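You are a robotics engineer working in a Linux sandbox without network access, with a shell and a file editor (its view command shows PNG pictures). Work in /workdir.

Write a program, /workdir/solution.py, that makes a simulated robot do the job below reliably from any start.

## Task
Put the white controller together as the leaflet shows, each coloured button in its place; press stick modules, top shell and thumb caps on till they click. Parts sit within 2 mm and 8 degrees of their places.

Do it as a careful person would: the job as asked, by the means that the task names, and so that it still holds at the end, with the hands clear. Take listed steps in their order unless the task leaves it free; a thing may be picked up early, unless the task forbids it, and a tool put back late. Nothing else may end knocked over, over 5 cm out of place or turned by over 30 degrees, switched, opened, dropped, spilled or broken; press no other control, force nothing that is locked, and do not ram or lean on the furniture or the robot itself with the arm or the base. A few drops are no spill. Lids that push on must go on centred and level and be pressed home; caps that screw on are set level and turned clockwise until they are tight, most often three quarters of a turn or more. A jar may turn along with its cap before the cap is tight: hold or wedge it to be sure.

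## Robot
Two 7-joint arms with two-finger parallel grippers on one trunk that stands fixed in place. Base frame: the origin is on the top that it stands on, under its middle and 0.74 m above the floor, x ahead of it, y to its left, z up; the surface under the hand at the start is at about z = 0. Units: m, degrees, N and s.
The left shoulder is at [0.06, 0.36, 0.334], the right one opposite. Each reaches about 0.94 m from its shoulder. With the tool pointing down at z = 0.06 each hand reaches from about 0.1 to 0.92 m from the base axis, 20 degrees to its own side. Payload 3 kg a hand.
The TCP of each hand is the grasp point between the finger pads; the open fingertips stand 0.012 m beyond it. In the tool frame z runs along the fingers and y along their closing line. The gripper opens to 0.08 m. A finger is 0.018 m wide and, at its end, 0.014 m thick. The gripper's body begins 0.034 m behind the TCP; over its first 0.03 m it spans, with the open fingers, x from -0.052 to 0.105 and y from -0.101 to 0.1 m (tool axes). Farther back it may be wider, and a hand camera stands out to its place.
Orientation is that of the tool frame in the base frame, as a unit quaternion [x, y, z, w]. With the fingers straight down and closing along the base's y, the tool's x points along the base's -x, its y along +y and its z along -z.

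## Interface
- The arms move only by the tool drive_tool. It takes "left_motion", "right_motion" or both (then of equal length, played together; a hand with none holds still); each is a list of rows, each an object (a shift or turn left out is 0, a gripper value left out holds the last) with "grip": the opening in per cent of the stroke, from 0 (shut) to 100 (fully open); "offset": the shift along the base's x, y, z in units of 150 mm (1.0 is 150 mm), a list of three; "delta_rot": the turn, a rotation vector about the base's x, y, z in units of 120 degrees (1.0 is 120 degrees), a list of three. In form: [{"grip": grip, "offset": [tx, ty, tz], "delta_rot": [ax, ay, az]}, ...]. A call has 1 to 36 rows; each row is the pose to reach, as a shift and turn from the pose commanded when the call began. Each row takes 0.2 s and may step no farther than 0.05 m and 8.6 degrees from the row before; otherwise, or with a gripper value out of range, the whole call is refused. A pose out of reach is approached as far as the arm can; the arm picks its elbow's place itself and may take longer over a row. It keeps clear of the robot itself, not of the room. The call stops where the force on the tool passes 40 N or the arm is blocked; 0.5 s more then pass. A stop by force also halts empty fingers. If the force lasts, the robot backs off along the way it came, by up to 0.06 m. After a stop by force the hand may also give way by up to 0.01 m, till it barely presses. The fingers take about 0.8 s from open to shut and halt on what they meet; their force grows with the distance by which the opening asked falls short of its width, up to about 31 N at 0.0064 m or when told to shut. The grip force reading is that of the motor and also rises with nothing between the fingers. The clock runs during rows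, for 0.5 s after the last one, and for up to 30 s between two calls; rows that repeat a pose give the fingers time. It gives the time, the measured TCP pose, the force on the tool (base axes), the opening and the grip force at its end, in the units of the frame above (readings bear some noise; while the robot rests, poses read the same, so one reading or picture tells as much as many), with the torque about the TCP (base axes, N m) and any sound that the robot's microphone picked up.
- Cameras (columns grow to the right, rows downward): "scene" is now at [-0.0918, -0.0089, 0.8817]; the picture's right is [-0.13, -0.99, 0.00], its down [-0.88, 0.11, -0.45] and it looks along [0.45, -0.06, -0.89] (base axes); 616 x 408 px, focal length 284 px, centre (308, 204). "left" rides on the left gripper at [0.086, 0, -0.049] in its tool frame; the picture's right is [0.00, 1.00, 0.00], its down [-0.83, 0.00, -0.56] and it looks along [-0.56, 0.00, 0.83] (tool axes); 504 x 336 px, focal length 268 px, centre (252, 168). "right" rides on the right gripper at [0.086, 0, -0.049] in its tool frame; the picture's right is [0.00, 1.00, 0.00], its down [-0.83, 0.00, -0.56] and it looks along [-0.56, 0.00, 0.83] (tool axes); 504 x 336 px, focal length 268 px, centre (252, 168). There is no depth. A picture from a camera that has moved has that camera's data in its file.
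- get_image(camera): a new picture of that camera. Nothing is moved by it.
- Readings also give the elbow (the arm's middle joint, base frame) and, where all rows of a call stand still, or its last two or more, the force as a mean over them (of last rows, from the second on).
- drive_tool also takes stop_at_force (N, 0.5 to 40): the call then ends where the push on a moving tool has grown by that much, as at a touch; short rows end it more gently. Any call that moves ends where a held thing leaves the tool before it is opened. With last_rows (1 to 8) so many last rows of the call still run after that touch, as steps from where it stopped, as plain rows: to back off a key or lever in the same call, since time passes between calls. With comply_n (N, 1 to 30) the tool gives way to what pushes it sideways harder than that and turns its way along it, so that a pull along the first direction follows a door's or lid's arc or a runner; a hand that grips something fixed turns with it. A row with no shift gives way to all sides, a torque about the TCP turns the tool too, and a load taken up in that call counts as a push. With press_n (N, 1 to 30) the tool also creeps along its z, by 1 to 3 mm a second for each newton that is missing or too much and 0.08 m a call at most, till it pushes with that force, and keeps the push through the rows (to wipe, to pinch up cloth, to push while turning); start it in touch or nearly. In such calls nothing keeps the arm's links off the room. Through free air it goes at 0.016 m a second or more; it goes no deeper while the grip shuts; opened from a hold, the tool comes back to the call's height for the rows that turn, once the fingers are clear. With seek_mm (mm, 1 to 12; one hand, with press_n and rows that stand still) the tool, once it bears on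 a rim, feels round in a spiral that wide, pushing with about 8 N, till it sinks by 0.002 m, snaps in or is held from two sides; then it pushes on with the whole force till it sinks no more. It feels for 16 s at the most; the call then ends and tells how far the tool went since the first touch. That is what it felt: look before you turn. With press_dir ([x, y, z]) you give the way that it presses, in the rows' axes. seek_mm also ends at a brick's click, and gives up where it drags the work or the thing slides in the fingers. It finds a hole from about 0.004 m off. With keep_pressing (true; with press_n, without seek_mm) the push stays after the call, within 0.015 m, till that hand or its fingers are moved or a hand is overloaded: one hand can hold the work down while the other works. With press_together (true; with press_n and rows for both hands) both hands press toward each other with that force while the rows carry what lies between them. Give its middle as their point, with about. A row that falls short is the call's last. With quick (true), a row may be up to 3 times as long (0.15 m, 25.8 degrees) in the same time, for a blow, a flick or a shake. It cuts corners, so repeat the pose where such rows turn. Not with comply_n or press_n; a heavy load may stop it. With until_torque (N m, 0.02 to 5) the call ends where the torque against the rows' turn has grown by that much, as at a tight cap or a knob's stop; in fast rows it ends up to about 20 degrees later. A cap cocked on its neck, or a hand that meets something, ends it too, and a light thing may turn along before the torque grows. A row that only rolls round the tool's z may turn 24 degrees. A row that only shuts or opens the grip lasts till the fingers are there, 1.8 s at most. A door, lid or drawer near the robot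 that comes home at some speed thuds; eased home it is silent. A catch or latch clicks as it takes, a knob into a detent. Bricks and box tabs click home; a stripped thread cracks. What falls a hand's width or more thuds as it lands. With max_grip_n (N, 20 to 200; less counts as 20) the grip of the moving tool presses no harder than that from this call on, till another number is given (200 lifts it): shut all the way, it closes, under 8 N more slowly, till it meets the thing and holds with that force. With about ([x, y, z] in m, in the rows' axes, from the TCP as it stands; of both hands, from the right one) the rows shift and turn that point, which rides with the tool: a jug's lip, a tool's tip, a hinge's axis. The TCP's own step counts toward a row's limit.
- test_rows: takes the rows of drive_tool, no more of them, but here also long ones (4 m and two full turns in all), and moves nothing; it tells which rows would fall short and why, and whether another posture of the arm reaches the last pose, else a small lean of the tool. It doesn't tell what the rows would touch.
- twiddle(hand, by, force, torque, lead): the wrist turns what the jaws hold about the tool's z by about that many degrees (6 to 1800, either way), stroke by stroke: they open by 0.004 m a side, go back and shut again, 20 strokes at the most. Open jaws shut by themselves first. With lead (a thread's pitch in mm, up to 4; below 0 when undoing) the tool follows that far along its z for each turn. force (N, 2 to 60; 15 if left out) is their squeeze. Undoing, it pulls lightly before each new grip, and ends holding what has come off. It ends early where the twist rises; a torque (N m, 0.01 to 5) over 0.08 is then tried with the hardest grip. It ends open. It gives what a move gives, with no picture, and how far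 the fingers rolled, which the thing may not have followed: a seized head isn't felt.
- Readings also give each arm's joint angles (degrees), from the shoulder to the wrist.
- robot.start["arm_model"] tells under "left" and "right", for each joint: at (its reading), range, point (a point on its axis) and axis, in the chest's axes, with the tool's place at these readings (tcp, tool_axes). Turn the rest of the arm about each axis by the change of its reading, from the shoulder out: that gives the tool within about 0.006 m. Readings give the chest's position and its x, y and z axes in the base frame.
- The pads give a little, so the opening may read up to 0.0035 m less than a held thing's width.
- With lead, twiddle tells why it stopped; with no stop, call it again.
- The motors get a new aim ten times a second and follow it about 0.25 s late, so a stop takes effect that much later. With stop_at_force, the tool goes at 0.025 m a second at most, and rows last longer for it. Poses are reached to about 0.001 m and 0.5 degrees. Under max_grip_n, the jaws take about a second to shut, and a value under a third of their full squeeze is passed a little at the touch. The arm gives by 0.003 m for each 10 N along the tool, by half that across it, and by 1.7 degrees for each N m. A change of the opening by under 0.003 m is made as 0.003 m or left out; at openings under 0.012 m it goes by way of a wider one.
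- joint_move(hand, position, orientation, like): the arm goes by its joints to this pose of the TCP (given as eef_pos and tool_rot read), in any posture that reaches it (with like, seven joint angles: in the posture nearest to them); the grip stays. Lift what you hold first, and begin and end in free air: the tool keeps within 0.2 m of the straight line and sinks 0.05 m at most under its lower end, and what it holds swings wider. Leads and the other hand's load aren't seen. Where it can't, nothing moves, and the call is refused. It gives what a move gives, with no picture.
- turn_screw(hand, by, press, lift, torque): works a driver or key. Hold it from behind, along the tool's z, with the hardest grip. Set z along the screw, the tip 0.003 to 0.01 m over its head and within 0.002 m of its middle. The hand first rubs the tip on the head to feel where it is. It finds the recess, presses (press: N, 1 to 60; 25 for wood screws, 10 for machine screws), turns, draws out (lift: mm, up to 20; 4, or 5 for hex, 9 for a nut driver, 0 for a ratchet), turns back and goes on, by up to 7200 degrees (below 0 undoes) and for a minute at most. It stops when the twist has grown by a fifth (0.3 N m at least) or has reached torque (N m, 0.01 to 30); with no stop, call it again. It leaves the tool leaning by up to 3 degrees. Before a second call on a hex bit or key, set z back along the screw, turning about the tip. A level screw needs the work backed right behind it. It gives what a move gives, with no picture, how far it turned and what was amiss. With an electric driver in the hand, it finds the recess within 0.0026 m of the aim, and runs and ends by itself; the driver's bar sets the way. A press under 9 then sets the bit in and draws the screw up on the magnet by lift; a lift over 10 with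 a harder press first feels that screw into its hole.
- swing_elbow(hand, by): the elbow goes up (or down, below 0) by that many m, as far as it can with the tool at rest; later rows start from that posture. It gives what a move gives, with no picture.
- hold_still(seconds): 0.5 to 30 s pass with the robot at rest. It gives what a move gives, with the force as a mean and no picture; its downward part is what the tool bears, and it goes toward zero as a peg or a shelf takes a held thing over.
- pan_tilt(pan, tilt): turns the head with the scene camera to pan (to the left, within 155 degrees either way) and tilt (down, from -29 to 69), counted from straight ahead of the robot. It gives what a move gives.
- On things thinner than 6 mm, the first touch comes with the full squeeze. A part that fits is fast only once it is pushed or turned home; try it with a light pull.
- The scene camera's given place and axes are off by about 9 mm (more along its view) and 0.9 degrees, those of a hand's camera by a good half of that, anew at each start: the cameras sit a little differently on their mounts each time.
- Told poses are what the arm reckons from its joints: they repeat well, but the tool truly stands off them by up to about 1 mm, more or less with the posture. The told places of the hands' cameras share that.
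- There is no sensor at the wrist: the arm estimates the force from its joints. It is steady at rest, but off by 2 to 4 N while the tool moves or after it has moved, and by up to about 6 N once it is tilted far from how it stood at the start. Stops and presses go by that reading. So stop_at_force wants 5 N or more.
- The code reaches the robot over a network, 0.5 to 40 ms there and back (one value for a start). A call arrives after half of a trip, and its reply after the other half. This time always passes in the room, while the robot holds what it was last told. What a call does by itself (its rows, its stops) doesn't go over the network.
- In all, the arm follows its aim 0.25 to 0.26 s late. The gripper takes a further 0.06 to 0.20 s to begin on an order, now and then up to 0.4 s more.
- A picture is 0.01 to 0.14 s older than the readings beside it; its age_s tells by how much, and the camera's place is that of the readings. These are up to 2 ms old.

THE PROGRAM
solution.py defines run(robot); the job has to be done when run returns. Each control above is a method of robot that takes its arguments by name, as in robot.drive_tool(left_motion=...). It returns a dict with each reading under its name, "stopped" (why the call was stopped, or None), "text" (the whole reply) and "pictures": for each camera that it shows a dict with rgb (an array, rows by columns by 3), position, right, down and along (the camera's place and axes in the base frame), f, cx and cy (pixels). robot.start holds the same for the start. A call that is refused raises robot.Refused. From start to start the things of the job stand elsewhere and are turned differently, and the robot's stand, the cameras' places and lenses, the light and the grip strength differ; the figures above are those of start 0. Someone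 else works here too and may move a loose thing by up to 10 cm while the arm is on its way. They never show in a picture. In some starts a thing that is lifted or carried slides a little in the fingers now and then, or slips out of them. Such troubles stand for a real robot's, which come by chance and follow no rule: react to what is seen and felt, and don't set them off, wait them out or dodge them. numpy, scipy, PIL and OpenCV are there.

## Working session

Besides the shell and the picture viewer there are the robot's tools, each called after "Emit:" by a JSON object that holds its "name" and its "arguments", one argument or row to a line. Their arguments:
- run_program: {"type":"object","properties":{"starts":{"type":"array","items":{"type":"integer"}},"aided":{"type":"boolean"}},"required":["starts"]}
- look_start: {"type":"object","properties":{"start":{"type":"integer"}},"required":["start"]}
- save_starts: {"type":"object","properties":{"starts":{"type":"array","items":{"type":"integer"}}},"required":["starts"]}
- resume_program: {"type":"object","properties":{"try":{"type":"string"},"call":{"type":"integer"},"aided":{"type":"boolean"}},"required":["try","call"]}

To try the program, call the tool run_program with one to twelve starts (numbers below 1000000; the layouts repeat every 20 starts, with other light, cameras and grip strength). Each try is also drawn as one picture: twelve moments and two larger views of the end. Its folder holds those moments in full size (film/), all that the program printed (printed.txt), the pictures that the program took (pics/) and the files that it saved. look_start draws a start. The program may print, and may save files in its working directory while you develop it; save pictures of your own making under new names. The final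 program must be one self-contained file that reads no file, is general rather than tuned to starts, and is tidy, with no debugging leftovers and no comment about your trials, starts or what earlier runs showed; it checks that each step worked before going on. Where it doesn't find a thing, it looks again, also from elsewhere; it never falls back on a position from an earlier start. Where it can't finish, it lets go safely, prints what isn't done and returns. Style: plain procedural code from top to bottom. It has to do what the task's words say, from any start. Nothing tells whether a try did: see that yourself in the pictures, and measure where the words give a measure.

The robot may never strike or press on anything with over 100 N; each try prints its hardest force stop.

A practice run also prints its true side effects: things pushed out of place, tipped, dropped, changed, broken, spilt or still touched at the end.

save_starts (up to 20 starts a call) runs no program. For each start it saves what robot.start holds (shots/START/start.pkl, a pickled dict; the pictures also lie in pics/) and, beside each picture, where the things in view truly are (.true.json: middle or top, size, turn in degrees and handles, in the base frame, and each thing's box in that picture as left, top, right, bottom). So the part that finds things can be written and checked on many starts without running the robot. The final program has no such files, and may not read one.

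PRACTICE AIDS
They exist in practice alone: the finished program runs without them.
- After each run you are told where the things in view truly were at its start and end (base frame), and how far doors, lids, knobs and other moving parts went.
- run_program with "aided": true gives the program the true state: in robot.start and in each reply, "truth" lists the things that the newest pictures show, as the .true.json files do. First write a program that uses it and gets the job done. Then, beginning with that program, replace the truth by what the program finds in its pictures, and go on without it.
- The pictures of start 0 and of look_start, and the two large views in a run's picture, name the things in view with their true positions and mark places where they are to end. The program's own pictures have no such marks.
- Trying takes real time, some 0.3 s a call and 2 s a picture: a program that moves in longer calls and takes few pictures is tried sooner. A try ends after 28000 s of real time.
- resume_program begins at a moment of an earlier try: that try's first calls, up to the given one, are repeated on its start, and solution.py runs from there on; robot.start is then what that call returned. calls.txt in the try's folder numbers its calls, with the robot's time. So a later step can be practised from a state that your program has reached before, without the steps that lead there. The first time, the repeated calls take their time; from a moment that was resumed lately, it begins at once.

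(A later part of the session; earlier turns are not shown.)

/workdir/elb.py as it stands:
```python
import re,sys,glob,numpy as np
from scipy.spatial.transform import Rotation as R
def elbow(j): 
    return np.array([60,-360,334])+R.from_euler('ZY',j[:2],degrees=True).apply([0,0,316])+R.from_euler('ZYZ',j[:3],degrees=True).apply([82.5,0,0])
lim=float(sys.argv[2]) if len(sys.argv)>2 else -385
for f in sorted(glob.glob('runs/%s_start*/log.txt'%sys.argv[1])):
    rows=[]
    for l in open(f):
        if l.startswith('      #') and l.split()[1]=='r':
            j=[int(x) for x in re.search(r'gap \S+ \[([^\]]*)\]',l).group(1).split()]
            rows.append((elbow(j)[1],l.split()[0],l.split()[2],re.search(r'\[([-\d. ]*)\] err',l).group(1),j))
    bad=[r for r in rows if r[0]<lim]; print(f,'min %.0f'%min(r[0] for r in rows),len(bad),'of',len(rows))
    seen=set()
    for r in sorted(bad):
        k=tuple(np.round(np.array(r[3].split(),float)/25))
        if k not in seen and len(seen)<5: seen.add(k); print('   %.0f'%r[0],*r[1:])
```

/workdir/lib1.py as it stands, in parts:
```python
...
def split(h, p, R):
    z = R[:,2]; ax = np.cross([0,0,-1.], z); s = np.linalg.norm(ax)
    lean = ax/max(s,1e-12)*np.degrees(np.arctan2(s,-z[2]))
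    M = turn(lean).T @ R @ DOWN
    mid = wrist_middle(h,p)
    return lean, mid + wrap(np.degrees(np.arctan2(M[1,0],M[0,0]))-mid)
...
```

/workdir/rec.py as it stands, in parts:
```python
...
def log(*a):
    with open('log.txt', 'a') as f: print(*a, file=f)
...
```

```bash
cd /workdir; python elb.py 024; python elb.py 019 | head -60; grep -n "hardest press" runs/024_start*/log.txt | cut -c1-250
```

```text
runs/024_start13/log.txt min -376 0 of 247
runs/024_start14/log.txt min -374 0 of 125
runs/024_start16/log.txt min -416 1 of 119
   -416 #126 drive  403.2 -197.4  199.2 [56, -19, -33, 158, -16, 39, -23]
runs/024_start17/log.txt min -449 5 of 306
   -449 #263 drive  331.7 -106.4  181.5 [99, -26, -60, 159, -44, 42, -74]
   -391 #767 drive  259.7 -189.5  191.  [50, -22, 1, 164, -20, 64, -26]
runs/019_start0/log.txt min -431 12 of 146
   -431 #195 drive  439.8 -200.2  350.5 [58, -23, -30, 135, -16, 74, -22]
   -415 #223 drive  500.3 -299.9  419.7 [33, -23, -22, 127, -8, 74, -30]
   -408 #217 drive  349.7 -319.2  190.1 [35, -24, -14, 166, -40, 58, -40]
   -406 #188 drive  349.4 -230.   191.  [67, -18, -32, 157, -37, 64, -28]
   -400 #242 drive  349.7 -289.3  191.  [38, -22, -12, 164, -36, 59, -37]
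runs/019_start1/log.txt min -437 10 of 82
   -437 #342 drive  351.6 -423.    27.  [-30, 15, 3, 165, -60, 1, 21]
   -427 #335 drive  351.4 -423.6   46.1 [-42, 9, 17, 168, -46, 4, 9]
   -397 #332 drive  390.6 -415.5   73.9 [-53, 4, 39, 166, -15, 11, -11]
   -389 #276 drive  340.2 -385.8   82.2 [36, -4, -47, 169, 39, 28, -148]
runs/019_start10/log.txt min -436 18 of 194
   -436 #226 drive  450.2 -216.7  361.4 [56, -24, -30, 134, -16, 74, -22]
   -435 #255 drive  494.2 -285.4  404.9 [45, -24, -31, 128, -13, 74, -27]
   -435 #277 drive  345.7 -251.9  170.6 [66, -22, -39, 163, -42, 57, -29]
   -434 #284 drive  423.2 -224.   346.8 [49, -26, -23, 139, -15, 74, -25]
   -430 #248 drive  390.3 -269.7  172.4 [64, -20, -42, 161, -53, 51, -44]
runs/019_start11/log.txt min -381 0 of 158
runs/019_start12/log.txt min -426 1 of 183
   -426 #466 drive  499.6 -299.8  419.7 [39, -24, -26, 128, -11, 74, -28]
runs/019_start2/log.txt min -417 9 of 160
   -417 #188 drive  499.9 -301.1  419.1 [34, -23, -23, 127, -9, 74, -29]
   -404 #287 drive  350.3 -321.   189.5 [32, -24, -12, 166, -40, 58, -40]
   -392 #303 drive  349.2 -290.5  189.8 [36, -21, -9, 164, -36, 59, -38]
   -389 #289 drive  259.6 -190.5  189.5 [49, -22, 3, 164, -19, 64, -26]
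   -385 #277 drive  409.3 -350.3  189.7 [30, -15, -18, 158, -44, 54, -44]
runs/019_start3/log.txt min -437 13 of 374
   -437 #459 drive  475.7 -261.4  392.  [48, -25, -29, 131, -14, 75, -25]
   -411 #482 drive  499.7 -300.2  419.6 [31, -23, -20, 128, -8, 74, -30]
   -409 #476 drive  349.4 -319.4  190.5 [33, -25, -13, 166, -40, 57, -40]
   -397 #496 drive  349.6 -289.9  190.2 [36, -22, -10, 164, -36, 58, -38]
   -390 #478 drive  259.8 -189.7  190.2 [50, -22, 2, 164, -20, 64, -26]
runs/019_start4/log.txt min -428 5 of 191
   -428 #197 drive  498.6 -298.6  416.8 [40, -24, -27, 128, -11, 74, -27]
   -418 #304 drive  422.4 -131.9   83.2 [-40, 26, 60, 152, -5, 14, -87]
   -411 #114 drive  423.6 -159.8   63.9 [-35, 25, 51, 152, -30, 15, -68]
runs/019_start5/log.txt min -406 16 of 190
   -406 #217 drive  500.5 -300.1  418.6 [30, -22, -19, 127, -7, 74, -31]
   -398 #297 drive  350.3 -319.7  189.4 [30, -24, -9, 166, -38, 57, -41]
   -390 #314 drive  350.1 -290.2  189.2 [34, -21, -8, 164, -35, 58, -38]
   -385 #299 drive  260.1 -189.9  189.4 [46, -22, 5, 164, -18, 64, -27]
runs/019_start6/log.txt min -428 6 of 120
   -428 #86 drive  499.3 -300.5  419.8 [39, -24, -27, 127, -11, 74, -28]
runs/019_start7/log.txt min -374 0 of 168
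runs/019_start8/log.txt min -376 0 of 142
runs/024_start17/log.txt:384:      #263 r drive  [ 331.7 -106.4  181.5] err [ -5.5  -6.3 -18.5] F [1.0, -1.4, 0.7] gap 26.2 [ 99 -26 -60 159 -44  42 -74] {'stopped': 'stopped in r', 'the right forearm leant ': '', 'hardest press of base, t': '35 N', 
runs/024_start17/log.txt:386:      #264 r drive  [ 293.2 -137.8   56.9] err [-0.5 -0.3 -0.3] F [0.9, -0.5, 0.7] gap 26.2 [103  18 -38 158 -71  42 -14] {'hardest press of base, t': '35 N'}
runs/024_start17/log.txt:387:      #265 r drive  [ 293.2 -137.8   56.9] err [-0.5 -0.3 -0.3] F [0.9, -0.6, 0.7] gap 26.2 [103  18 -38 158 -71  42 -14] {'hardest press of base, t': '35 N'}
runs/024_start17/log.txt:388:      #266 r drive {'stop_at_force': 8} [ 293.1 -137.7   32.6] err [-0.6 -0.2  0.4] F [0.8, -0.1, 2.3] gap 26.2 [102  24 -36 156 -71  39 -11] {'hardest press of base, t': '35 N'}
runs/024_start17/log.txt:389:      #267 r drive {'stop_at_force': 8} [ 294.3 -137.9   31.4] err [-0.  -0.6 -0.5] F [0.5, -0.8, 0.1] gap 26.2 [102  24 -36 156 -71  38 -11] {'hardest press of base, t': '35 N'}
runs/024_start17/log.txt:390:      #268 r drive {'stop_at_force': 8} [ 293.3 -137.2   32.1] err [-0.6 -0.2 -0.4] F [0.4, -0.4, 1.1] gap 26.2 [102  24 -36 156 -71  39 -11] {'hardest press of base, t': '35 N'}
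runs/024_start17/log.txt:391:      #269 r drive {'stop_at_force': 8} [ 294.1 -136.9   27.1] err [ 0.2  0.1 -0.4] F [1.0, -0.7, 0.8] gap 26.2 [101  25 -36 155 -71  38 -10] {'hardest press of base, t': '35 N'}
runs/024_start17/log.txt:392:      #270 r drive  [ 294.1 -136.9   27. ] err [ 0.2  0.1 -0.5] F [1.0, -0.7, 0.8] gap 15.0 [101  25 -36 155 -71  38 -10] {'hardest press of base, t': '35 N'}
runs/024_start17/log.txt:394:      #272 r drive  [ 293.7 -137.1   37.6] err [-0.2 -0.1  0.1] F [1.4, -1.1, -1.4] gap 15.0 [102  23 -36 156 -71  40 -11] {'hardest press of base, t': '35 N'}
runs/024_start17/log.txt:397:      #273 r drive  [ 369.9 -129.8   35. ] err [-0.3 -0.   0.2] F [0.3, -0.5, 0.9] gap 15.0 [  37   24   -5  137   24   50 -169] {'hardest press of base, t': '35 N'}
runs/024_start17/log.txt:399:      #275 r drive {'stop_at_force': 7} [ 369.7 -129.8   22.2] err [-0.5 -0.  -0. ] F [0.3, -0.3, 3.3] gap 15.0 [  37   26   -5  137   25   49 -170] {'hardest press of base, t': '35 N'}
runs/024_start17/log.txt:400:      #276 r drive  [ 369.7 -129.8   22.2] err [-0.5 -0.  -0. ] F [0.0, -0.2, 3.2] gap 24.1 [  37   26   -5  137   25   49 -170] {'hardest press of base, t': '35 N'}
runs/024_start17/log.txt:401:      #277 r drive  [ 369.8 -129.8   34.2] err [-0.4 -0.  -0. ] F [1.0, -0.5, 1.0] gap 24.1 [  37   24   -5  137   24   50 -169] {'hardest press of base, t': '35 N'}
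runs/024_start17/log.txt:402:      #278 r drive  [ 369.5 -130.1   49.3] err [-0.7 -0.3  0.1] F [0.0, 0.7, 0.0] gap 24.1 [  37   21   -5  138   23   52 -168] {'hardest press of base, t': '35 N'}
runs/024_start17/log.txt:405:      #279 r drive  [ 319. -130.   77.] err [-0.4 -0.3 -0.1] F [2.1, -0.4, 0.9] gap 27.2 [  48    4   -6  165    2   12 -140] {'hardest press of base, t': '35 N'}
runs/024_start17/log.txt:406:      #281 r drive  [ 359.4 -129.7   48.8] err [ 0.   0.1 -0.3] F [-0.1, -0.2, 1.6] gap 27.2 [  43   13   -4  158    6    9 -147] {'hardest press of base, t': '35 N'}
runs/024_start17/log.txt:409:      #283 r drive  [ 359.3 -129.8   48.8] err [ 0.  -0.  -0.3] F [0.1, -0.1, 0.9] gap 27.2 [  43   13   -4  158    6    9 -147] {'hardest press of base, t': '35 N'}
runs/024_start17/log.txt:410:      #284 r drive {'stop_at_force': 8} [ 359.2 -129.7   30.4] err [-0.1  0.1  0.3] F [0.5, -1.1, 2.8] gap 27.2 [  42   17   -2  157    7    6 -148] {'hardest press of base, t': '35 N'}
runs/024_start17/log.txt:411:      #285 r drive {'stop_at_force': 8} [ 359.2 -129.4   25.5] err [-0.1  0.4  0.4] F [0.3, -1.2, 1.7] gap 27.2 [  41   18   -2  157    7    5 -148] {'hardest press of base, t': '35 N'}
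runs/024_start17/log.txt:412:      #286 r drive  [ 359.2 -129.4   25.5] err [-0.1  0.4  0.4] F [0.4, -1.7, 1.9] gap 15.0 [  41   18   -2  157    7    5 -148] {'hardest press of base, t': '35 N'}
runs/024_start17/log.txt:414:      #288 r drive  [ 359.  -129.7   34.6] err [-0.3  0.1 -0.5] F [0.2, -1.2, -1.2] gap 15.0 [  42   16   -2  158    6    6 -148] {'hardest press of base, t': '35 N'}
runs/024_start17/log.txt:416:      #289 r drive  [325.3  54.5  83.8] err [-0.2  0.5 -0.2] F [2.1, -1.5, 0.9] gap 15.0 [ 77  19 -18 138  14  24 -42] {'hardest press of base, t': '35 N'}
runs/024_start17/log.txt:417:      #291 r drive  [325.3  13.9  55.7] err [-0.3 -0.1 -0.3] F [0.5, 0.7, 2.1] gap 15.0 [ 73  20 -15 144  17  18 -48] {'hardest press of base, t': '35 N'}
runs/024_start17/log.txt:422:      #293 r drive {'stop_at_force': 8} [324.3  15.1  44.7] err [-0.  -0.5 -0.8] F [0.9, 0.2, 3.0] gap 15.0 [ 72  22 -14 143  18  16 -48] {'hardest press of base, t': '35 N'}
runs/024_start17/log.txt:423:      #294 r drive {'stop_at_force': 8} [324.4  16.2  46. ] err [ 0.1  0.1 -0.3] F [1.0, -0.2, 1.9] gap 15.0 [ 72  22 -14 143  18  17 -48] {'hardest press of base, t': '35 N'}
runs/024_start17/log.txt:424:      #295 r drive {'stop_at_force': 8} [324.4  16.2  45.9] err [ 0.2  0.5 -0. ] F [1.0, -0.1, 2.0] gap 15.0 [ 72  22 -14 143  18  17 -48] {'hardest press of base, t': '35 N'}
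runs/024_start17/log.txt:425:      #296 r drive {'stop_at_force': 8} [324.1  15.2  45.7] err [-0.1 -0.1  0. ] F [1.4, 0.3, 1.3] gap 15.0 [ 72  22 -14 143  18  16 -48] {'hardest press of base, t': '35 N'}
runs/024_start17/log.txt:426:      #296 r above [324.1  15.2  45.7] err [-0.2 -0.4  0.2] F [1.4, 0.3, 1.3] gap 15.0 [ 72  22 -14 143  18  16 -48] {'hardest press of base, t': '35 N'}
runs/024_start17/log.txt:427:      #297 r drive {'stop_at_force': 8} [324.6  15.8  41.9] err [0.4 0.5 3.9] F [0.4, -1.1, 2.5] gap 15.0 [ 71  22 -13 143  18  16 -48] {'stopped': 'stopped in r', 'hardest press of base, t': '35 N', 'stopped in row 10 (r
runs/024_start17/log.txt:428:      #297 r touch [324.6  15.8  41.9] err [0.3 0.2 0.9] F [0.4, -1.1, 2.5] gap 15.0 [ 71  22 -13 143  18  16 -48] {'stopped': 'stopped in r', 'hardest press of base, t': '35 N', 'stopped in row 10 (right': 'the force on 
runs/024_start17/log.txt:429:      #298 r drive {'stop_at_force': 18} [324.5  15.8  41.5] err [-0.1  0.   8.6] F [0.1, -1.0, 5.4] gap 15.0 [ 71  22 -13 143  18  16 -48] {'stopped': 'stopped in r', 'hardest press of base, t': '35 N', 'stopped in row 9
runs/024_start17/log.txt:430:      #299 r drive {'stop_at_force': 26} [324.5  15.8  40.5] err [ 0.   0.  10.7] F [-0.2, -1.6, 3.5] gap 15.0 [ 71  22 -13 143  18  16 -48] {'stopped': 'stopped in r', 'heard': 'snap', 'hardest press of base, t': '35 N',
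runs/024_start17/log.txt:431:      #300 r drive  [324.2  14.8  40.5] err [-0.3 -1.   0. ] F [1.3, -0.6, 0.6] gap 20.7 [ 70  22 -12 143  18  16 -49] {'hardest press of base, t': '35 N'}
runs/024_start17/log.txt:432:      #301 r drive  [324.5  15.2  52.4] err [ 0.  -0.6 -0.1] F [1.1, -0.4, -1.0] gap 20.7 [ 71  20 -14 144  16  17 -48] {'hardest press of base, t': '35 N'}
runs/024_start17/log.txt:436:      #302 r drive  [ 455.5 -180.8   73. ] err [-0.9 -0.5 -0.6] F [0.3, 0.6, 1.1] gap 33.7 [ 52  15 -24 149  18  19 -66] {'hardest press of base, t': '35 N'}
runs/024_start17/log.txt:437:      #304 r drive  [ 446.9 -219.4   44.8] err [-0.3 -0.1 -0.8] F [0.5, 0.3, 0.5] gap 33.7 [ 44  18 -18 151  25  13 -75] {'hardest press of base, t': '35 N'}
runs/024_start17/log.txt:440:      #306 r drive  [ 447.  -218.8   44.9] err [-0.8 -0.1 -0.7] F [-0.2, 0.2, 0.8] gap 33.7 [ 43  18 -18 151  25  13 -76] {'hardest press of base, t': '35 N'}
runs/024_start17/log.txt:441:      #307 r drive {'stop_at_force': 8} [ 447.1 -219.1   29.7] err [-0.7 -0.4 -0.4] F [2.1, -0.3, 2.5] gap 33.7 [ 40  21 -14 150  28  11 -78] {'hardest press of base, t': '35 N'}
runs/024_start17/log.txt:442:      #308 r drive {'stop_at_force': 8} [ 448.1 -218.5   29.7] err [-0.5 -0.3 -0.7] F [0.9, -1.7, 1.7] gap 33.7 [ 40  21 -14 150  28  11 -78] {'hardest press of base, t': '35 N'}
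runs/024_start17/log.txt:443:      #309 r drive {'stop_at_force': 8} [ 448.1 -218.4   25. ] err [-0.5 -0.2 -0.4] F [0.4, -1.0, 1.8] gap 33.7 [ 40  22 -14 150  28  10 -79] {'hardest press of base, t': '35 N'}
runs/024_start17/log.txt:444:      #310 r drive  [ 448.2 -218.4   25. ] err [-0.4 -0.2 -0.4] F [0.4, -1.0, 1.8] gap 23.1 [ 40  22 -14 150  28  10 -79] {'hardest press of base, t': '35 N'}
runs/024_start17/log.txt:446:      #312 r drive  [ 447.6 -218.9   35.2] err [-1.  -0.7 -0.2] F [1.3, 0.2, -0.4] gap 23.1 [ 41  20 -16 151  26  12 -77] {'hardest press of base, t': '35 N'}
runs/024_start17/log.txt:448:      #313 r drive  [340.3 110.7  82.8] err [-0.9 -0.3 -0.7] F [0.8, -2.3, 1.1] gap 23.1 [ 74  25 -14 127  12  29 -40] {'hardest press of base, t': '35 N'}
runs/024_start17/log.txt:449:      #315 r drive  [340.9  70.7  55.1] err [-0.6 -0.3 -0.4] F [1.7, 0.0, 2.9] gap 23.1 [ 73  25 -14 133  15  23 -45] {'hardest press of base, t': '35 N'}
runs/024_start17/log.txt:454:      #317 r drive {'stop_at_force': 8} [340.1  69.6  44.1] err [-0.9 -0.1 -0.9] F [0.6, 0.6, 3.6] gap 23.1 [ 72  27 -13 133  16  22 -45] {'hardest press of base, t': '35 N'}
runs/024_start17/log.txt:455:      #318 r drive {'stop_at_force': 8} [341.3  69.4  45.2] err [-0.5 -0.5 -0.7] F [0.3, -0.3, 2.1] gap 23.1 [ 72  27 -13 133  16  22 -45] {'hardest press of base, t': '35 N'}
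runs/024_start17/log.txt:456:      #319 r drive {'stop_at_force': 8} [341.3  69.4  45.1] err [-0.3 -0.7 -0.7] F [0.3, -0.3, 2.0] gap 23.1 [ 72  27 -13 133  16  22 -45] {'hardest press of base, t': '35 N'}
runs/024_start17/log.txt:457:      #320 r drive {'stop_at_force': 8} [341.3  69.4  45.1] err [-0.  -0.9 -0.6] F [0.3, -0.3, 2.0] gap 23.1 [ 72  27 -13 133  16  22 -45] {'hardest press of base, t': '35 N'}
runs/024_start17/log.txt:458:      #320 r above [341.3  69.4  45.1] err [ 0.3 -0.3  0.1] F [0.3, -0.3, 2.0] gap 23.1 [ 72  27 -13 133  16  22 -45] {'hardest press of base, t': '35 N'}
runs/024_start17/log.txt:459:      #321 r drive {'stop_at_force': 8} [341.5  70.   43.3] err [ 0.2 -0.3  5.2] F [0.9, 0.9, 2.8] gap 23.1 [ 72  27 -13 133  16  22 -45] {'stopped': 'stopped in r', 'hardest press of base, t': '35 N', 'stopped in row 8 (
runs/024_start17/log.txt:460:      #321 r touch [341.5  70.   43.3] err [0.5 0.3 2.8] F [0.9, 0.9, 2.8] gap 23.1 [ 72  27 -13 133  16  22 -45] {'stopped': 'stopped in r', 'hardest press of base, t': '35 N', 'stopped in row 8 (right ': 'the force on t
runs/024_start17/log.txt:461:      #322 r drive {'press_n': 9, 'seek_mm': 3} [342.6  74.2  40. ] err [ 1.1  4.2 -3.3] F [0.4, -1.6, 2.3] gap 23.1 [ 72  28 -13 131  15  23 -45] {'stopped': 'stopped in r', 'the right tool went sinc': '[0.0009, 0.0039, 
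runs/024_start17/log.txt:462:      #322 r sought [342.6  74.2  40. ] err [ 1.6  4.5 -0.5] F [0.4, -1.6, 2.3] gap 23.1 [ 72  28 -13 131  15  23 -45] {'stopped': 'stopped in r', 'the right tool went sinc': '[0.0009, 0.0039, -0.0031]', 'hardest press of
runs/024_start17/log.txt:463:  SEEK [ 1.64  4.47 -0.5 ] []  63.5] | hardest press of base, trunk or arm so far: 35 N | stops so far: 1 | stopped in row 2 (right hand): it sank and bears again, or is held from two sides; the commanded pose is now the 
runs/024_start17/log.txt:464:      #323 r drive  [342.6  74.2  40. ] err [0. 0. 0.] F [0.5, -0.6, 0.6] gap 29.2 [ 72  28 -13 131  15  23 -45] {'hardest press of base, t': '35 N'}
runs/024_start17/log.txt:465:      #324 r drive  [342.2  74.4  51.5] err [-0.4  0.2 -0.5] F [1.6, -1.0, -1.2] gap 29.2 [ 72  26 -13 132  14  24 -44] {'hardest press of base, t': '35 N'}
runs/024_start17/log.txt:467:      #325 r drive  [341.5 111.8  88.7] err [-0.2  0.3 -0.4] F [-0.2, -1.7, 0.2] gap 60.2 [ 74  24 -14 127  11  30 -39] {'hardest press of base, t': '35 N'}
< truncated lines 110-515 >
...'35 N'}
runs/024_start17/log.txt:1090:      #790 r drive  [ 640.2 -269.9  420.1] err [0.2 0.1 0.1] F [0.8, 1.0, 0.0] gap 79.9 [ 14   4  -5 100   0  76 -37] {'hardest press of base, t': '35 N'}
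runs/024_start17/log.txt:1091:      #791 l swing [349.9 179.6 190.6] err [-0.1 -0.2 -0.2] F [0.9, 0.4, -0.4] gap 79.9 [ 42 -10   0 152 -25  62 -31] {'hardest press of base, t': '35 N'}
runs/024_start17/log.txt:1093:      #792 l drive  [350.3 179.8 190.9] err [0.3 0.  0.1] F [1.2, 0.3, -1.3] gap 79.9 [ 42 -10   0 152 -25  62 -32] {'hardest press of base, t': '35 N'}
runs/024_start17/log.txt:1094:      #794 l swing [350.4  39.3 190.8] err [ 0.4 -0.5 -0. ] F [0.0, 0.0, -1.0] gap 79.9 [ 55   6  -1 131 -18  68 -25] {'hardest press of base, t': '35 N'}
runs/024_start17/log.txt:1096:      #795 l drive  [350.5  39.7 190.8] err [ 0.5 -0.1 -0. ] F [-0.1, 0.0, -0.9] gap 79.9 [ 55   6  -1 132 -18  68 -25] {'hardest press of base, t': '35 N'}
runs/024_start17/log.txt:1098:      #797 l swing [321.2  28.9 200.2] err [-0.4 -0.1  0.2] F [0.7, -0.7, -0.2] gap 79.9 [ 51  -9   0 151   0  38  51] {'hardest press of base, t': '35 N'}
runs/024_start17/log.txt:1100:      #798 l drive  [321.5  29.2 105. ] err [-0.1  0.2 -0.4] F [-0.2, -0.1, -0.7] gap 79.9 [ 51   6   1 152   0  22  52] {'hardest press of base, t': '35 N'}
runs/024_start17/log.txt:1102:      #800 l drive  [325.8  -9.3  96.1] err [ 0.3 -0.  -0.1] F [-0.3, 0.6, -0.3] gap 79.9 [ 50  22  10 126 -21  60 -16] {'hardest press of base, t': '35 N'}
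runs/024_start17/log.txt:1104:      #802 l drive  [329.3  29.8 105.2] err [-0.1  0.1 -0.2] F [0.1, 0.1, -0.2] gap 79.9 [  27    7   23  152   -7   22 -114] {'hardest press of base, t': '35 N'}
runs/024_start17/log.txt:1110:      #804 l drive  [329.6  29.6 200.1] err [ 0.2 -0.1  0.1] F [1.9, 0.2, -0.6] gap 79.9 [  27   -9   25  150    6   38 -124] {'hardest press of base, t': '35 N'}
runs/024_start17/log.txt:1111:      #805 l swing [300.3 239.9 190.9] err [0.3 0.1 0.1] F [-0.2, 0.3, -0.7] gap 79.9 [ 39 -24   1 166 -26  61 -33] {'hardest press of base, t': '35 N'}
runs/024_start17/log.txt:1113:      #806 l drive  [300.2 239.8 190.8] err [ 0.2  0.  -0. ] F [-0.2, 0.3, -0.8] gap 79.9 [ 39 -24   1 166 -26  61 -33] {'hardest press of base, t': '35 N'}
runs/024_start17/log.txt:1114:      #808 l swing [299.3  99.7 190.6] err [-0.7 -0.1 -0.2] F [1.4, 0.8, 0.0] gap 79.9 [ 53  -6   2 146 -18  65 -24] {'hardest press of base, t': '35 N'}
runs/024_start17/log.txt:1116:      #809 l drive  [300.3  99.4 190.6] err [ 0.3 -0.4 -0.2] F [0.6, 1.0, 0.1] gap 79.9 [ 53  -6   2 146 -18  65 -24] {'hardest press of base, t': '35 N'}
runs/024_start17/log.txt:1117:      #811 l swing [500.1 420.5 419.6] err [ 0.1  0.5 -0.4] F [1.0, -0.3, -0.2] gap 79.9 [ -7 -21  -1 128   0  74 -53] {'hardest press of base, t': '35 N'}
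runs/024_start17/log.txt:1119:      #812 l drive  [500.2 420.1 419.3] err [ 0.2  0.1 -0.7] F [1.0, -0.2, -0.2] gap 79.9 [ -7 -21  -1 128   0  74 -53] {'hardest press of base, t': '35 N'}
runs/024_start17/log.txt:1120:      #813 r swing [ 349.7 -229.7  190.7] err [-0.3  0.1 -0.1] F [1.6, -0.5, 1.0] gap 79.9 [ 36 -16   0 158 -29  59 -35] {'hardest press of base, t': '35 N'}
runs/024_start17/log.txt:1122:      #814 r drive  [ 350.  -229.8  190.7] err [ 0.  -0.  -0.1] F [1.7, -0.5, 1.0] gap 79.9 [ 36 -16   0 158 -28  59 -35] {'hardest press of base, t': '35 N'}
runs/024_start17/log.txt:1123:      #816 r swing [299.9 -99.7 190.9] err [-0.1  0.1  0.1] F [1.5, -1.6, 0.5] gap 79.9 [ 52  -6   3 146 -18  65 -24] {'hardest press of base, t': '35 N'}
runs/024_start17/log.txt:1125:      #817 r drive  [299.8 -99.6 190.9] err [-0.2  0.2  0.1] F [1.5, -1.5, 0.4] gap 79.9 [ 52  -6   3 146 -18  65 -24] {'hardest press of base, t': '35 N'}
runs/024_start17/log.txt:1126:      #819 r swing [299.8  30.5 190.9] err [-0.2  0.3  0.1] F [1.1, -1.5, -1.0] gap 79.9 [ 62  11   2 124 -14  72 -19] {'hardest press of base, t': '35 N'}
runs/024_start17/log.txt:1128:      #820 r drive  [299.6  30.4 190.9] err [-0.4  0.2  0.1] F [1.0, -1.5, -0.7] gap 79.9 [ 62  11   2 124 -14  72 -19] {'hardest press of base, t': '35 N'}
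runs/024_start17/log.txt:1130:      #822 r swing [322.   28.9 200. ] err [ 0.4 -0.1  0. ] F [0.2, 0.5, 1.1] gap 79.9 [ 58  -2  -2 142   0  39  56] {'hardest press of base, t': '35 N'}
runs/024_start17/log.txt:1132:      #823 r drive  [321.5  28.6 104.9] err [-0.1 -0.4 -0.5] F [1.3, -1.5, 2.1] gap 79.9 [ 57  12  -1 144   0  25  56] {'hardest press of base, t': '35 N'}
runs/024_start17/log.txt:1134:      #825 r drive  [325.8  67.5  96.1] err [ 0.3  0.3 -0.1] F [-1.3, -1.0, -0.3] gap 79.9 [ 53  28  10 115 -20  66 -14] {'hardest press of base, t': '35 N'}
runs/024_start17/log.txt:1136:      #827 r drive  [329.5  28.7 105.2] err [ 0.1  0.4 -0.2] F [-0.1, -0.4, 0.0] gap 79.9 [  26   14   27  142  -15   26 -104] {'hardest press of base, t': '35 N'}
runs/024_start17/log.txt:1142:      #829 r drive  [329.1  28.2 199.9] err [-0.3 -0.1 -0.1] F [0.4, -0.8, -0.6] gap 79.9 [  22   -1   33  142    1   39 -116] {'hardest press of base, t': '35 N'}
runs/024_start17/log.txt:1143:      #830 r swing [ 409.7 -350.1  190.6] err [-0.3 -0.3 -0.2] F [1.8, 0.0, -1.1] gap 79.9 [ 12 -15   0 159 -39  50 -48] {'hardest press of base, t': '35 N'}
runs/024_start17/log.txt:1145:      #831 r drive  [ 409.9 -349.9  190.5] err [-0.1 -0.1 -0.3] F [1.9, 0.0, -1.1] gap 79.9 [ 12 -15   0 159 -39  50 -48] {'hardest press of base, t': '35 N'}
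runs/024_start17/log.txt:1146:      #833 r swing [ 409.6 -219.1  191.1] err [-0.4  0.7  0.3] F [0.8, -2.7, -2.1] gap 79.9 [ 31  -6   1 149 -30  58 -38] {'hardest press of base, t': '35 N'}
runs/024_start17/log.txt:1148:      #834 r drive  [ 409.7 -219.5  191.2] err [-0.3  0.3  0.4] F [0.8, -2.7, -2.1] gap 79.9 [ 31  -7   1 149 -30  58 -38] {'hardest press of base, t': '35 N'}
runs/024_start17/log.txt:1149:      #836 r swing [410.3 -90.5 191.1] err [ 0.3 -0.7  0.3] F [0.3, -0.7, -0.3] gap 79.9 [ 45   6   0 132 -23  66 -31] {'hardest press of base, t': '35 N'}
runs/024_start17/log.txt:1151:      #837 r drive  [410.3 -89.5 191.1] err [0.3 0.3 0.3] F [0.9, -0.5, 0.7] gap 79.9 [ 45   6   0 132 -23  66 -31] {'hardest press of base, t': '35 N'}
runs/024_start17/log.txt:1152:      #839 r swing [ 640.  -270.9  420. ] err [ 0.  -0.9  0. ] F [0.6, -0.7, 0.0] gap 79.9 [ 12   4  -3 100   0  76 -36] {'hardest press of base, t': '35 N'}
runs/024_start17/log.txt:1154:      #840 r drive  [ 639.8 -269.9  419.7] err [-0.2  0.1 -0.3] F [0.5, -1.6, 1.0] gap 79.9 [ 12   4  -3 100   0  76 -36] {'hardest press of base, t': '35 N'}
runs/024_start17/log.txt:1155:      #841 l swing [409.4 119.2 191. ] err [-0.6 -0.6  0.2] F [1.3, 0.4, -1.6] gap 79.9 [ 35   3   8 136 -24  64 -32] {'hardest press of base, t': '35 N'}
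runs/024_start17/log.txt:1157:      #842 l drive  [409.8 119.7 191.2] err [-0.2 -0.1  0.4] F [1.3, 0.5, -1.6] gap 79.9 [ 35   3   8 136 -24  64 -32] {'hardest press of base, t': '35 N'}
runs/024_start17/log.txt:1158:      #844 l swing [410.3 -19.6 191.1] err [0.3 0.6 0.3] F [0.8, 0.6, -1.4] gap 79.9 [ 52  19   2 114 -19  74 -27] {'hardest press of base, t': '35 N'}
runs/024_start17/log.txt:1160:      #845 l drive  [410.2 -20.5 191.2] err [ 0.2 -0.3  0.4] F [0.9, 1.1, -1.6] gap 79.9 [ 52  19   2 114 -18  74 -27] {'hardest press of base, t': '35 N'}
runs/024_start17/log.txt:1162:      #847 l swing [321.5  28.7 200. ] err [-0.1 -0.3  0. ] F [0.3, 0.6, -0.1] gap 79.9 [ 50  -9   2 151   0  38  52] {'hardest press of base, t': '35 N'}
runs/024_start17/log.txt:1164:      #848 l drive  [321.4  29.3 105.4] err [-0.2  0.3  0. ] F [0.4, -0.7, 0.3] gap 79.9 [ 49   6   2 152   0  22  52] {'hardest press of base, t': '35 N'}
runs/024_start17/log.txt:1166:      #850 l drive  [325.7  -9.2  96. ] err [ 0.2  0.1 -0.2] F [-0.8, 0.7, -0.2] gap 79.9 [ 49  22  11 126 -22  61 -15] {'hardest press of base, t': '35 N'}
runs/024_start17/log.txt:1168:      #852 l drive  [329.4  29.4 105.2] err [ 0.  -0.3 -0.2] F [-0.9, -0.5, -0.3] gap 79.9 [  25    8   24  151   -8   22 -114] {'hardest press of base, t': '35 N'}
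runs/024_start17/log.txt:1174:      #854 l drive  [329.2  29.2 199.9] err [-0.2 -0.5 -0.1] F [-0.2, 1.0, 1.3] gap 79.9 [  25   -9   26  150    7   38 -124] {'hardest press of base, t': '35 N'}
runs/024_start17/log.txt:1175:      #855 l swing [260.  149.5 190.8] err [ 0.  -0.3 -0. ] F [1.3, 0.2, -2.9] gap 79.9 [ 54 -16   2 158 -18  65 -23] {'hardest press of base, t': '35 N'}
runs/024_start17/log.txt:1177:      #856 l drive  [260.1 149.5 190.9] err [ 0.1 -0.3  0.1] F [1.3, 0.2, -2.9] gap 79.9 [ 54 -16   2 158 -18  65 -23] {'hardest press of base, t': '35 N'}
runs/024_start17/log.txt:1178:      #858 l swing [260.    9.6 190.6] err [ 0.  -0.2 -0.2] F [-1.0, -0.5, -2.1] gap 79.9 [ 58   4   8 135 -13  70 -17] {'hardest press of base, t': '35 N'}
runs/024_start17/log.txt:1180:      #859 l drive  [260.    9.6 190.5] err [ 0.  -0.2 -0.3] F [-0.7, -0.7, -1.3] gap 79.9 [ 58   4   8 135 -13  70 -17] {'hardest press of base, t': '35 N'}
runs/024_start17/log.txt:1181:      #861 l swing [500.  420.4 420. ] err [0.  0.4 0. ] F [0.4, -1.7, -0.1] gap 79.9 [ -7 -21  -1 128   0  73 -52] {'hardest press of base, t': '35 N'}
runs/024_start17/log.txt:1183:      #862 l drive  [500.1 420.2 420. ] err [0.1 0.2 0. ] F [0.3, -1.8, -0.1] gap 79.9 [ -7 -21  -1 128   0  73 -52] {'hardest press of base, t': '35 N'}
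runs/024_start17/log.txt:1184:      #863 r swing [ 350.1 -319.7  190.9] err [0.1 0.1 0.1] F [-0.2, 0.0, 0.8] gap 79.9 [ 21 -24   0 167 -35  55 -44] {'hardest press of base, t': '35 N'}
runs/024_start17/log.txt:1186:      #864 r drive  [ 350.3 -319.6  190.9] err [0.3 0.2 0.1] F [-0.3, 0.0, 0.7] gap 79.9 [ 21 -24   0 166 -34  55 -44] {'hardest press of base, t': '35 N'}
runs/024_start17/log.txt:1187:      #866 r swing [ 260.2 -189.6  191.3] err [0.2 0.2 0.5] F [1.4, -0.8, 0.7] gap 79.9 [ 50 -22   2 164 -20  64 -26] {'hardest press of base, t': '35 N'}
runs/024_start17/log.txt:1189:      #867 r drive  [ 260.3 -189.9  191.3] err [ 0.3 -0.1  0.5] F [1.4, -0.8, 0.6] gap 79.9 [ 50 -22   2 164 -20  64 -26] {'hardest press of base, t': '35 N'}
runs/024_start17/log.txt:1190:      #869 r swing [259.9 -59.4 190.7] err [-0.1  0.4 -0.1] F [1.5, -2.0, 0.0] gap 79.9 [ 62  -3   0 143 -14  68 -18] {'hardest press of base, t': '35 N'}
runs/024_start17/log.txt:1192:      #870 r drive  [259.9 -59.6 190.7] err [-0.1  0.2 -0.1] F [1.4, -2.0, 0.0] gap 79.9 [ 62  -3   0 144 -14  68 -19] {'hardest press of base, t': '35 N'}
runs/024_start17/log.txt:1194:      #872 r swing [321.7  28.9 200. ] err [ 0.1 -0.1  0. ] F [0.9, -2.0, 1.0] gap 79.9 [ 56  -2   0 142   0  39  56] {'hardest press of base, t': '35 N'}
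runs/024_start17/log.txt:1196:      #873 r drive  [321.7  28.9 105.4] err [ 0.1 -0.1  0. ] F [1.6, -1.5, 1.4] gap 79.9 [ 55  12   1 144   0  25  56] {'hardest press of base, t': '35 N'}
runs/024_start17/log.txt:1198:      #875 r drive  [325.8  67.6  96.2] err [ 0.3  0.4 -0. ] F [0.7, -1.0, 0.2] gap 79.9 [ 51  28  12 115 -20  66 -14] {'hardest press of base, t': '35 N'}
runs/024_start17/log.txt:1200:      #877 r drive  [329.2  28.8 105.5] err [-0.2  0.5  0.1] F [0.7, -0.9, 1.4] gap 79.9 [  24   14   29  142  -16   26 -104] {'hardest press of base, t': '35 N'}
runs/024_start17/log.txt:1206:      #879 r drive  [329.   28.3 200.1] err [-0.4  0.   0.1] F [0.6, -0.7, 0.2] gap 79.9 [  20   -1   35  142    1   39 -116] {'hardest press of base, t': '35 N'}
runs/024_start17/log.txt:1207:      #880 r swing [ 350.1 -290.2  190.4] err [ 0.1 -0.4 -0.4] F [0.2, 1.3, -0.3] gap 79.9 [ 26 -22   0 164 -32  56 -41] {'hardest press of base, t': '35 N'}
runs/024_start17/log.txt:1209:      #881 r drive  [ 350.2 -289.9  190.3] err [ 0.2 -0.1 -0.5] F [0.3, 1.3, -0.1] gap 79.9 [ 26 -21   0 164 -32  56 -41] {'hardest press of base, t': '35 N'}
runs/024_start17/log.txt:1210:      #883 r swing [ 349.6 -160.2  190.9] err [-0.4 -0.4  0.1] F [0.9, -0.8, 0.0] gap 79.9 [ 44  -8   0 150 -24  62 -30] {'hardest press of base, t': '35 N'}
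runs/024_start17/log.txt:1212:      #884 r drive  [ 349.5 -160.2  190.8] err [-0.5 -0.4 -0. ] F [0.9, -0.7, 0.1] gap 79.9 [ 44  -8   0 150 -24  62 -30] {'hardest press of base, t': '35 N'}
runs/024_start17/log.txt:1213:      #886 r swing [349.9 -29.7 190.3] err [-0.1  0.1 -0.5] F [0.3, -1.1, -0.5] gap 79.9 [ 57   8  -2 130 -18  69 -25] {'hardest press of base, t': '35 N'}
runs/024_start17/log.txt:1215:      #887 r drive  [350.  -29.8 190.8] err [ 0. -0. -0.] F [0.4, -0.3, -1.7] gap 79.9 [ 57   7  -2 130 -18  69 -25] {'hardest press of base, t': '35 N'}
runs/024_start17/log.txt:1216:      #889 r swing [ 639.9 -270.3  420.2] err [-0.1 -0.3  0.2] F [-0.1, -0.3, 0.5] gap 79.9 [ 17   4  -8 100   1  75 -37] {'hardest press of base, t': '35 N'}
runs/024_start17/log.txt:1218:      #890 r drive  [ 640.  -269.8  419.7] err [ 0.   0.2 -0.3] F [-0.4, -0.8, 0.9] gap 79.9 [ 17   4  -8 100   1  75 -37] {'hardest press of base, t': '35 N'}
runs/024_start17/log.txt:1219:      #891 l swing [349.9 179.4 190.7] err [-0.1 -0.4 -0.1] F [0.7, 2.0, -1.0] gap 79.9 [ 42 -10   0 152 -25  61 -31] {'hardest press of base, t': '35 N'}
runs/024_start17/log.txt:1221:      #892 l drive  [350.4 179.6 191. ] err [ 0.4 -0.2  0.2] F [0.9, 1.9, -1.1] gap 79.9 [ 42 -10   0 152 -25  61 -31] {'hardest press of base, t': '35 N'}
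runs/024_start17/log.txt:1222:      #894 l swing [350.4  40.7 191.1] err [0.4 0.9 0.3] F [0.3, 1.3, -1.2] gap 79.9 [ 56   6  -2 132 -18  68 -25] {'hardest press of base, t': '35 N'}
runs/024_start17/log.txt:1224:      #895 l drive  [349.9  39.6 191.3] err [-0.1 -0.2  0.5] F [0.2, 1.5, -0.9] gap 79.9 [ 56   6  -2 132 -18  68 -25] {'hardest press of base, t': '35 N'}
runs/024_start17/log.txt:1226:      #897 l swing [321.5  28.9 199.7] err [-0.1 -0.1 -0.3] F [-1.4, 0.3, 0.4] gap 79.9 [ 52  -9   0 151   0  38  52] {'hardest press of base, t': '35 N'}
runs/024_start17/log.txt:1228:      #898 l drive  [321.9  29.4 106. ] err [0.3 0.4 0.6] F [0.2, 0.3, 1.0] gap 79.9 [ 51   6   0 152   0  22  52] {'hardest press of base, t': '35 N'}
runs/024_start17/log.txt:1230:      #900 l drive  [325.6 -10.   96. ] err [ 0.1 -0.7 -0.2] F [0.2, 1.3, -1.0] gap 79.9 [ 50  22   9 126 -21  61 -16] {'hardest press of base, t': '35 N'}
runs/024_start17/log.txt:1232:      #902 l drive  [329.7  29.4 105.7] err [ 0.3 -0.3  0.3] F [1.1, -1.1, -0.9] gap 79.9 [  27    7   22  152   -7   22 -114] {'hardest press of base, t': '35 N'}
runs/024_start17/log.txt:1239:      #904 l drive  [329.6  29.8 200.1] err [0.2 0.1 0.1] F [-0.2, 0.1, 0.2] gap 79.9 [  27   -9   24  150    6   38 -124] {'hardest press of base, t': '35 N'}
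runs/024_start17/log.txt:1240:      #905 l swing [500.  420.1 420.1] err [0.  0.1 0.1] F [-0.1, -0.7, -1.5] gap 79.9 [ -9 -21   1 128   0  73 -53] {'hardest press of base, t': '35 N'}
runs/024_start17/log.txt:1242:      #906 l drive  [500.1 420.1 420.1] err [0.1 0.1 0.1] F [0.2, -0.7, -1.8] gap 79.9 [ -9 -21   1 128   0  73 -53] {'hardest press of base, t': '35 N'}
```

```bash
cd /workdir; cat > t17.py <<'E'
import re,sys,glob,numpy as np,collections
D=collections.defaultdict(list)
for f in sorted(sum([glob.glob('runs/%s_start*/log.txt'%r) for r in sys.argv[1:]],[])):
    kind=None;goal=None
    for l in open(f):
        if l.startswith('STEP'): kind=l[5:].split(' t=')[0]; kind='button' if kind.endswith(' button') else kind
        if l.startswith('  INJECT'): pass
        if l.startswith('      #'):
            m=re.search(r'\[([-\d. ]*)\] err \[([-\d. ]*)\]',l); p=np.array(m.group(1).split(),float); e=np.array(m.group(2).split(),float)
            if l.split()[2]=='touch': goal=p-e; D[kind,'touch'].append(e[2])
            elif goal is not None and "'snap" in l and 'gap 0.' not in l and l.split()[2]=='drive': D[kind,'click'].append(p[2]-goal[2])
for k in sorted(D): print(k,np.round(sorted(D[k]),1))
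E
python t17.py 017 018 019 020 021 022 023 024
```

```text
('battery', 'touch') [-1.3 -0.7 -0.5 -0.5 -0.4 -0.3 -0.3 -0.3 -0.2 -0.2 -0.1  0.  -0.   0.1
  0.1  0.2  0.6  1.6  2.1  2.5  2.6  3.5  3.6]
('board', 'touch') [0.6 0.8 0.8 1.1 1.2 1.3 1.4 1.4 1.5 1.6 2.  2.1 3.8 3.8 4.1 4.7 5.4]
('button', 'touch') [-2.3 -2.1 -1.7 -1.6 -1.4 -1.4 -1.4 -1.3 -1.2 -1.1 -1.1 -1.1 -0.9 -0.9
 -0.8 -0.6 -0.6 -0.5 -0.5 -0.5 -0.2 -0.2 -0.1  0.1  0.2  0.2  0.2  0.6
  3.2  3.4  3.4  3.5  3.5  3.5  3.5  3.5  3.6  3.6  3.7  3.9  3.9  4.
  4.1  4.1  4.1  4.1  4.5  4.5  4.6  4.7]
('button pad', 'touch') [-0.9 -0.3 -0.1 -0.1  0.1  0.7  2.   2.1  2.2  2.2  2.7]
('cap', 'click') [-0.3 -0.1  0.   0.2  0.2  0.6  0.6  0.7  0.7  0.9  1.   1.   1.   1.1
  1.3  1.4  1.6  1.6]
('cap', 'touch') [1.  1.4 1.5 1.6 1.9 2.  2.  2.1 2.4 2.4 2.5 2.5 3.2 4.9 5.2 5.6 5.7 5.8
 5.8 5.9 6.  6.2 6.3 6.3 6.3 6.3 6.3 6.3 6.3 6.4 6.4 6.4 6.4 6.4 6.5 6.5
 6.5 6.5 6.5 6.6 6.6 6.6 6.7 6.7 6.7 6.7 6.8 6.8 6.9 6.9 7.  7.  7.1 7.1
 7.1 7.1 7.2 7.2 7.2 7.2 7.3 7.3 7.3 7.4 7.4 7.4 7.4 7.5 7.7 7.7 7.8 7.8
 7.8 7.8 7.9 7.9 7.9 7.9 8.  8.  8.  8.  8.  8.  8.  8.  8.1 8.1 8.1 8.1
 8.1 8.1 8.1 8.1 8.2 8.2 8.3 8.3 8.4]
('direction pad', 'touch') [-1.7 -1.6 -1.2 -1.2 -1.  -0.9 -0.4 -0.2  1.   1.1  1.1  1.8  1.9  2.
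  2.   2.   2.1  2.1  2.8  3.2]
('module', 'click') [-1.  -0.9 -0.8 -0.7 -0.7 -0.6 -0.6 -0.5 -0.5 -0.5 -0.5 -0.3 -0.3 -0.3
 -0.3 -0.3 -0.3 -0.2 -0.2 -0.1 -0.1 -0.1 -0.1  0.   0.   0.   0.1  0.1
  0.2]
('module', 'touch') [0.5 0.6 0.7 0.7 0.7 0.8 0.8 0.9 0.9 0.9 0.9 1.  1.  1.  1.1 1.1 1.1 1.1
 1.1 1.2 1.3 1.3 1.3 1.3 1.4 1.4 1.5 1.7 1.7 1.7 1.7 1.9 1.9 1.9 2.2 2.3
 2.3 2.4 2.5 2.6]
('motor', 'touch') [-0.8 -0.6 -0.6 -0.5 -0.4 -0.4 -0.3 -0.3 -0.3 -0.2 -0.2 -0.1 -0.   0.
 -0.   0.  -0.  -0.   0.1  0.1  0.1  0.1  0.1  0.2  0.2  0.2  0.3  0.3
  0.3  0.3  0.3  0.4  0.6  0.7  0.9  1.3  3.3  3.4  3.4  3.5  3.5  3.7
  4.   4.1  4.3  4.4  4.5  4.6  4.7  4.8  4.9  4.9  5.1  5.6  5.7  5.8
  5.9  6.   6.   6.1  6.1  6.2  6.2  6.2  6.2  6.2  6.2  6.2  6.2  6.3
  6.3  6.4  6.6]
('top shell', 'click') [0.  0.2 0.6 0.6 0.7 0.7 0.8 1.3]
('top shell', 'touch') [ 1.3  1.5  1.8  1.8  2.   2.5  3.9  4.   4.3  5.1  5.2  5.4  5.6  5.7
  5.7  5.7  5.9  5.9  6.   6.   6.2  7.4  7.7  7.8  8.   8.1  8.1  8.2
  8.2  8.2  8.2  8.3  8.4  9.2  9.2 16.9]
```

```bash
cd /workdir; grep -n "swing_elbow" runs/019_start0/solution.py | head; grep -n -B6 -A6 "swing_elbow" runs/019_start0/solution.py | head -40; cat > t18.py <<'E'
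import re,glob,numpy as np
out=[]
for f in sorted(glob.glob('runs/019_start*/log.txt')):
    calls={l.split()[0]:l.split()[3] for l in open(f.replace('log.txt','calls.txt')) if len(l.split())>3}
    rows=[l for l in open(f) if l.startswith('      #')]
    for a,b in zip(rows,rows[1:]):
        na,nb=int(a.split()[0][1:]),int(b.split()[0][1:])
        if any(calls.get(str(k))=='swing_elbow' for k in range(na+1,nb+1)) and a.split()[1]==b.split()[1]:
            J=lambda l:[int(x) for x in re.search(r'gap \S+ \[([^\]]*)\]',l).group(1).split()]
            P=lambda l:re.search(r'\[([-\d. ]*)\] err',l).group(1)
            out.append((a.split()[1],P(a),J(a),J(b),nb-na))
print(len(out))
for o in out[::max(1,len(out)//30)]: print(*o)
E
python t18.py
```

```text
961:            state.reading = state.robot.swing_elbow(hand=hand, by=0.1)
955-    for first, last in zip([start] + way, way + [goal]):
956-        if not np.allclose(first, last, atol=0.01):
957-            poses += way_between(hand, first, last, 25 if state.load else 40) + [last]
958-    arrived = drive(hand, poses + [goal], grip)
959-    if abs(state.reading[hand + '_joint angles'][2]) > 25:
960-        try:
961:            state.reading = state.robot.swing_elbow(hand=hand, by=0.1)
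962-            say(hand, 'elbow', goal)  #dev
963-        except state.robot.Refused:
964-            pass
965-    if not arrived and not (state.load and not holding(hand)):
966-        state.failed.append((hand, goal))
967-    return arrived
298
l 349.5  40.2 191.  [27, 7, 28, 131, -21, 70, -22] [27, 7, 28, 131, -21, 70, -22] 1
r 334.8  29.8 106.7 [22, 15, 30, 142, -16, 26, -114] [22, 15, 30, 142, -16, 26, -113] 1
l 259.9 150.2 191.  [26, -19, 31, 158, -9, 63, -31] [26, -19, 31, 158, -9, 63, -31] 1
l 325.6 -59.  106.5 [29, 17, 26, 138, -16, 28, -21] [29, 17, 26, 138, -16, 28, -21] 1
r 333.9 -70.3 106.2 [-12, 6, 56, 156, -13, 21, -124] [-12, 6, 56, 156, -13, 21, -124] 1
l 499.8 419.6 420.3 [34, -26, -36, 127, -16, 76, -39] [25, -24, -28, 127, -12, 75, -43] 1
r 343.1  13.2  89.6 [16, 18, 33, 142, -23, 25, -21] [42, 14, 9, 143, -6, 23, -33] 1
l 348.2   6.1 373.6 [6, -35, 47, 142, 6, 49, 52] [29, -26, 26, 142, -13, 50, 67] 1
r 259.2 197.9  60.4 [39, 38, 31, 116, -32, 35, -166] [66, 32, 4, 117, -4, 31, -185] 1
l 342.3  70.4  61.3 [7, 16, 32, 153, -33, 16, -99] [30, 13, 12, 154, -14, 13, -113] 1
l 271.3  38.7  98.  [21, 4, 34, 159, -8, 18, -28] [21, 4, 34, 159, -8, 18, -28] 1
r 284.1  29.7 107.2 [21, 12, 36, 147, -16, 24, -108] [21, 12, 36, 147, -16, 24, -108] 1
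l 274.  -23.   83.2 [33, 14, 25, 148, -16, 20, -18] [33, 14, 25, 148, -16, 20, -18] 1
l 366.6 -19.9  99.1 [18, 28, 28, 121, 5, 59, 32] [30, 25, 16, 121, 12, 60, 28] 1
r 334.1 -19.9 106.6 [5, 11, 43, 149, -19, 24, -115] [5, 11, 43, 149, -19, 24, -115] 1
l 500.  420.  420.4 [52, -34, -48, 126, -25, 79, -31] [26, -24, -29, 127, -12, 74, -43] 1
l 349.    7.3 373.9 [3, -38, 50, 142, 10, 49, 49] [38, -25, 18, 142, -19, 51, 70] 1
r 262.5 -57.   81.6 [21, 5, 32, 162, -12, 14, -160] [21, 5, 32, 162, -12, 14, -160] 1
r 316.3  34.2 106.4 [24, 14, 30, 143, -16, 26, 98] [24, 14, 30, 143, -16, 26, 98] 1
l 500.5 419.9 420.8 [28, -25, -31, 127, -13, 75, -42] [14, -22, -19, 127, -7, 74, -47] 1
r 316.8  35.3 106.8 [21, 14, 33, 143, -18, 26, 100] [21, 14, 33, 143, -18, 26, 100] 1
l 279.2 -83.4  74.5 [44, 25, 28, 133, -77, 51, -34] [59, 22, 12, 134, -72, 46, -36] 1
l 287.4 -10.2  89.5 [14, 14, 40, 149, -24, 22, -105] [46, 11, 11, 150, -5, 20, -119] 1
r 316.6  34.9 106.3 [15, 16, 39, 142, -22, 27, 103] [40, 12, 16, 143, -8, 26, 92] 1
l 299.6 100.2 190.6 [26, -6, 29, 146, -15, 65, -26] [26, -6, 29, 146, -15, 65, -26] 1
r 360.3  35.6  99.2 [9, 32, 39, 120, -2, 59, 39] [32, 26, 15, 119, 13, 60, 29] 1
l 331.7 -39.8  79.6 [94, 22, -34, 139, 29, 25, 22] [84, 20, -25, 140, 20, 23, 28] 1
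l  155.2 -216.8   77.4 [24, 51, 54, 114, -28, 44, -92] [54, 34, 23, 114, 12, 41, -118] 1
r  259.6 -190.   190.6 [28, -24, 26, 164, -10, 62, -34] [43, -22, 9, 164, -17, 64, -28] 1
r 316.3  35.1 106.4 [24, 14, 31, 143, -16, 26, 99] [24, 14, 31, 143, -16, 26, 99] 1
r 299.5  30.  190.3 [37, 13, 28, 124, -19, 74, -15] [37, 13, 28, 124, -19, 74, -15] 1
l 365.6  23.   99.5 [17, 23, 25, 128, 8, 58, 28] [17, 23, 25, 128, 8, 58, 28] 1
r  377.7 -150.5   77.9 [-4, 9, 33, 159, -18, 15, -127] [-4, 9, 33, 159, -18, 15, -127] 1
l 499.8 420.1 420.1 [23, -23, -27, 127, -11, 75, -43] [8, -21, -14, 127, -6, 74, -48] 1
```

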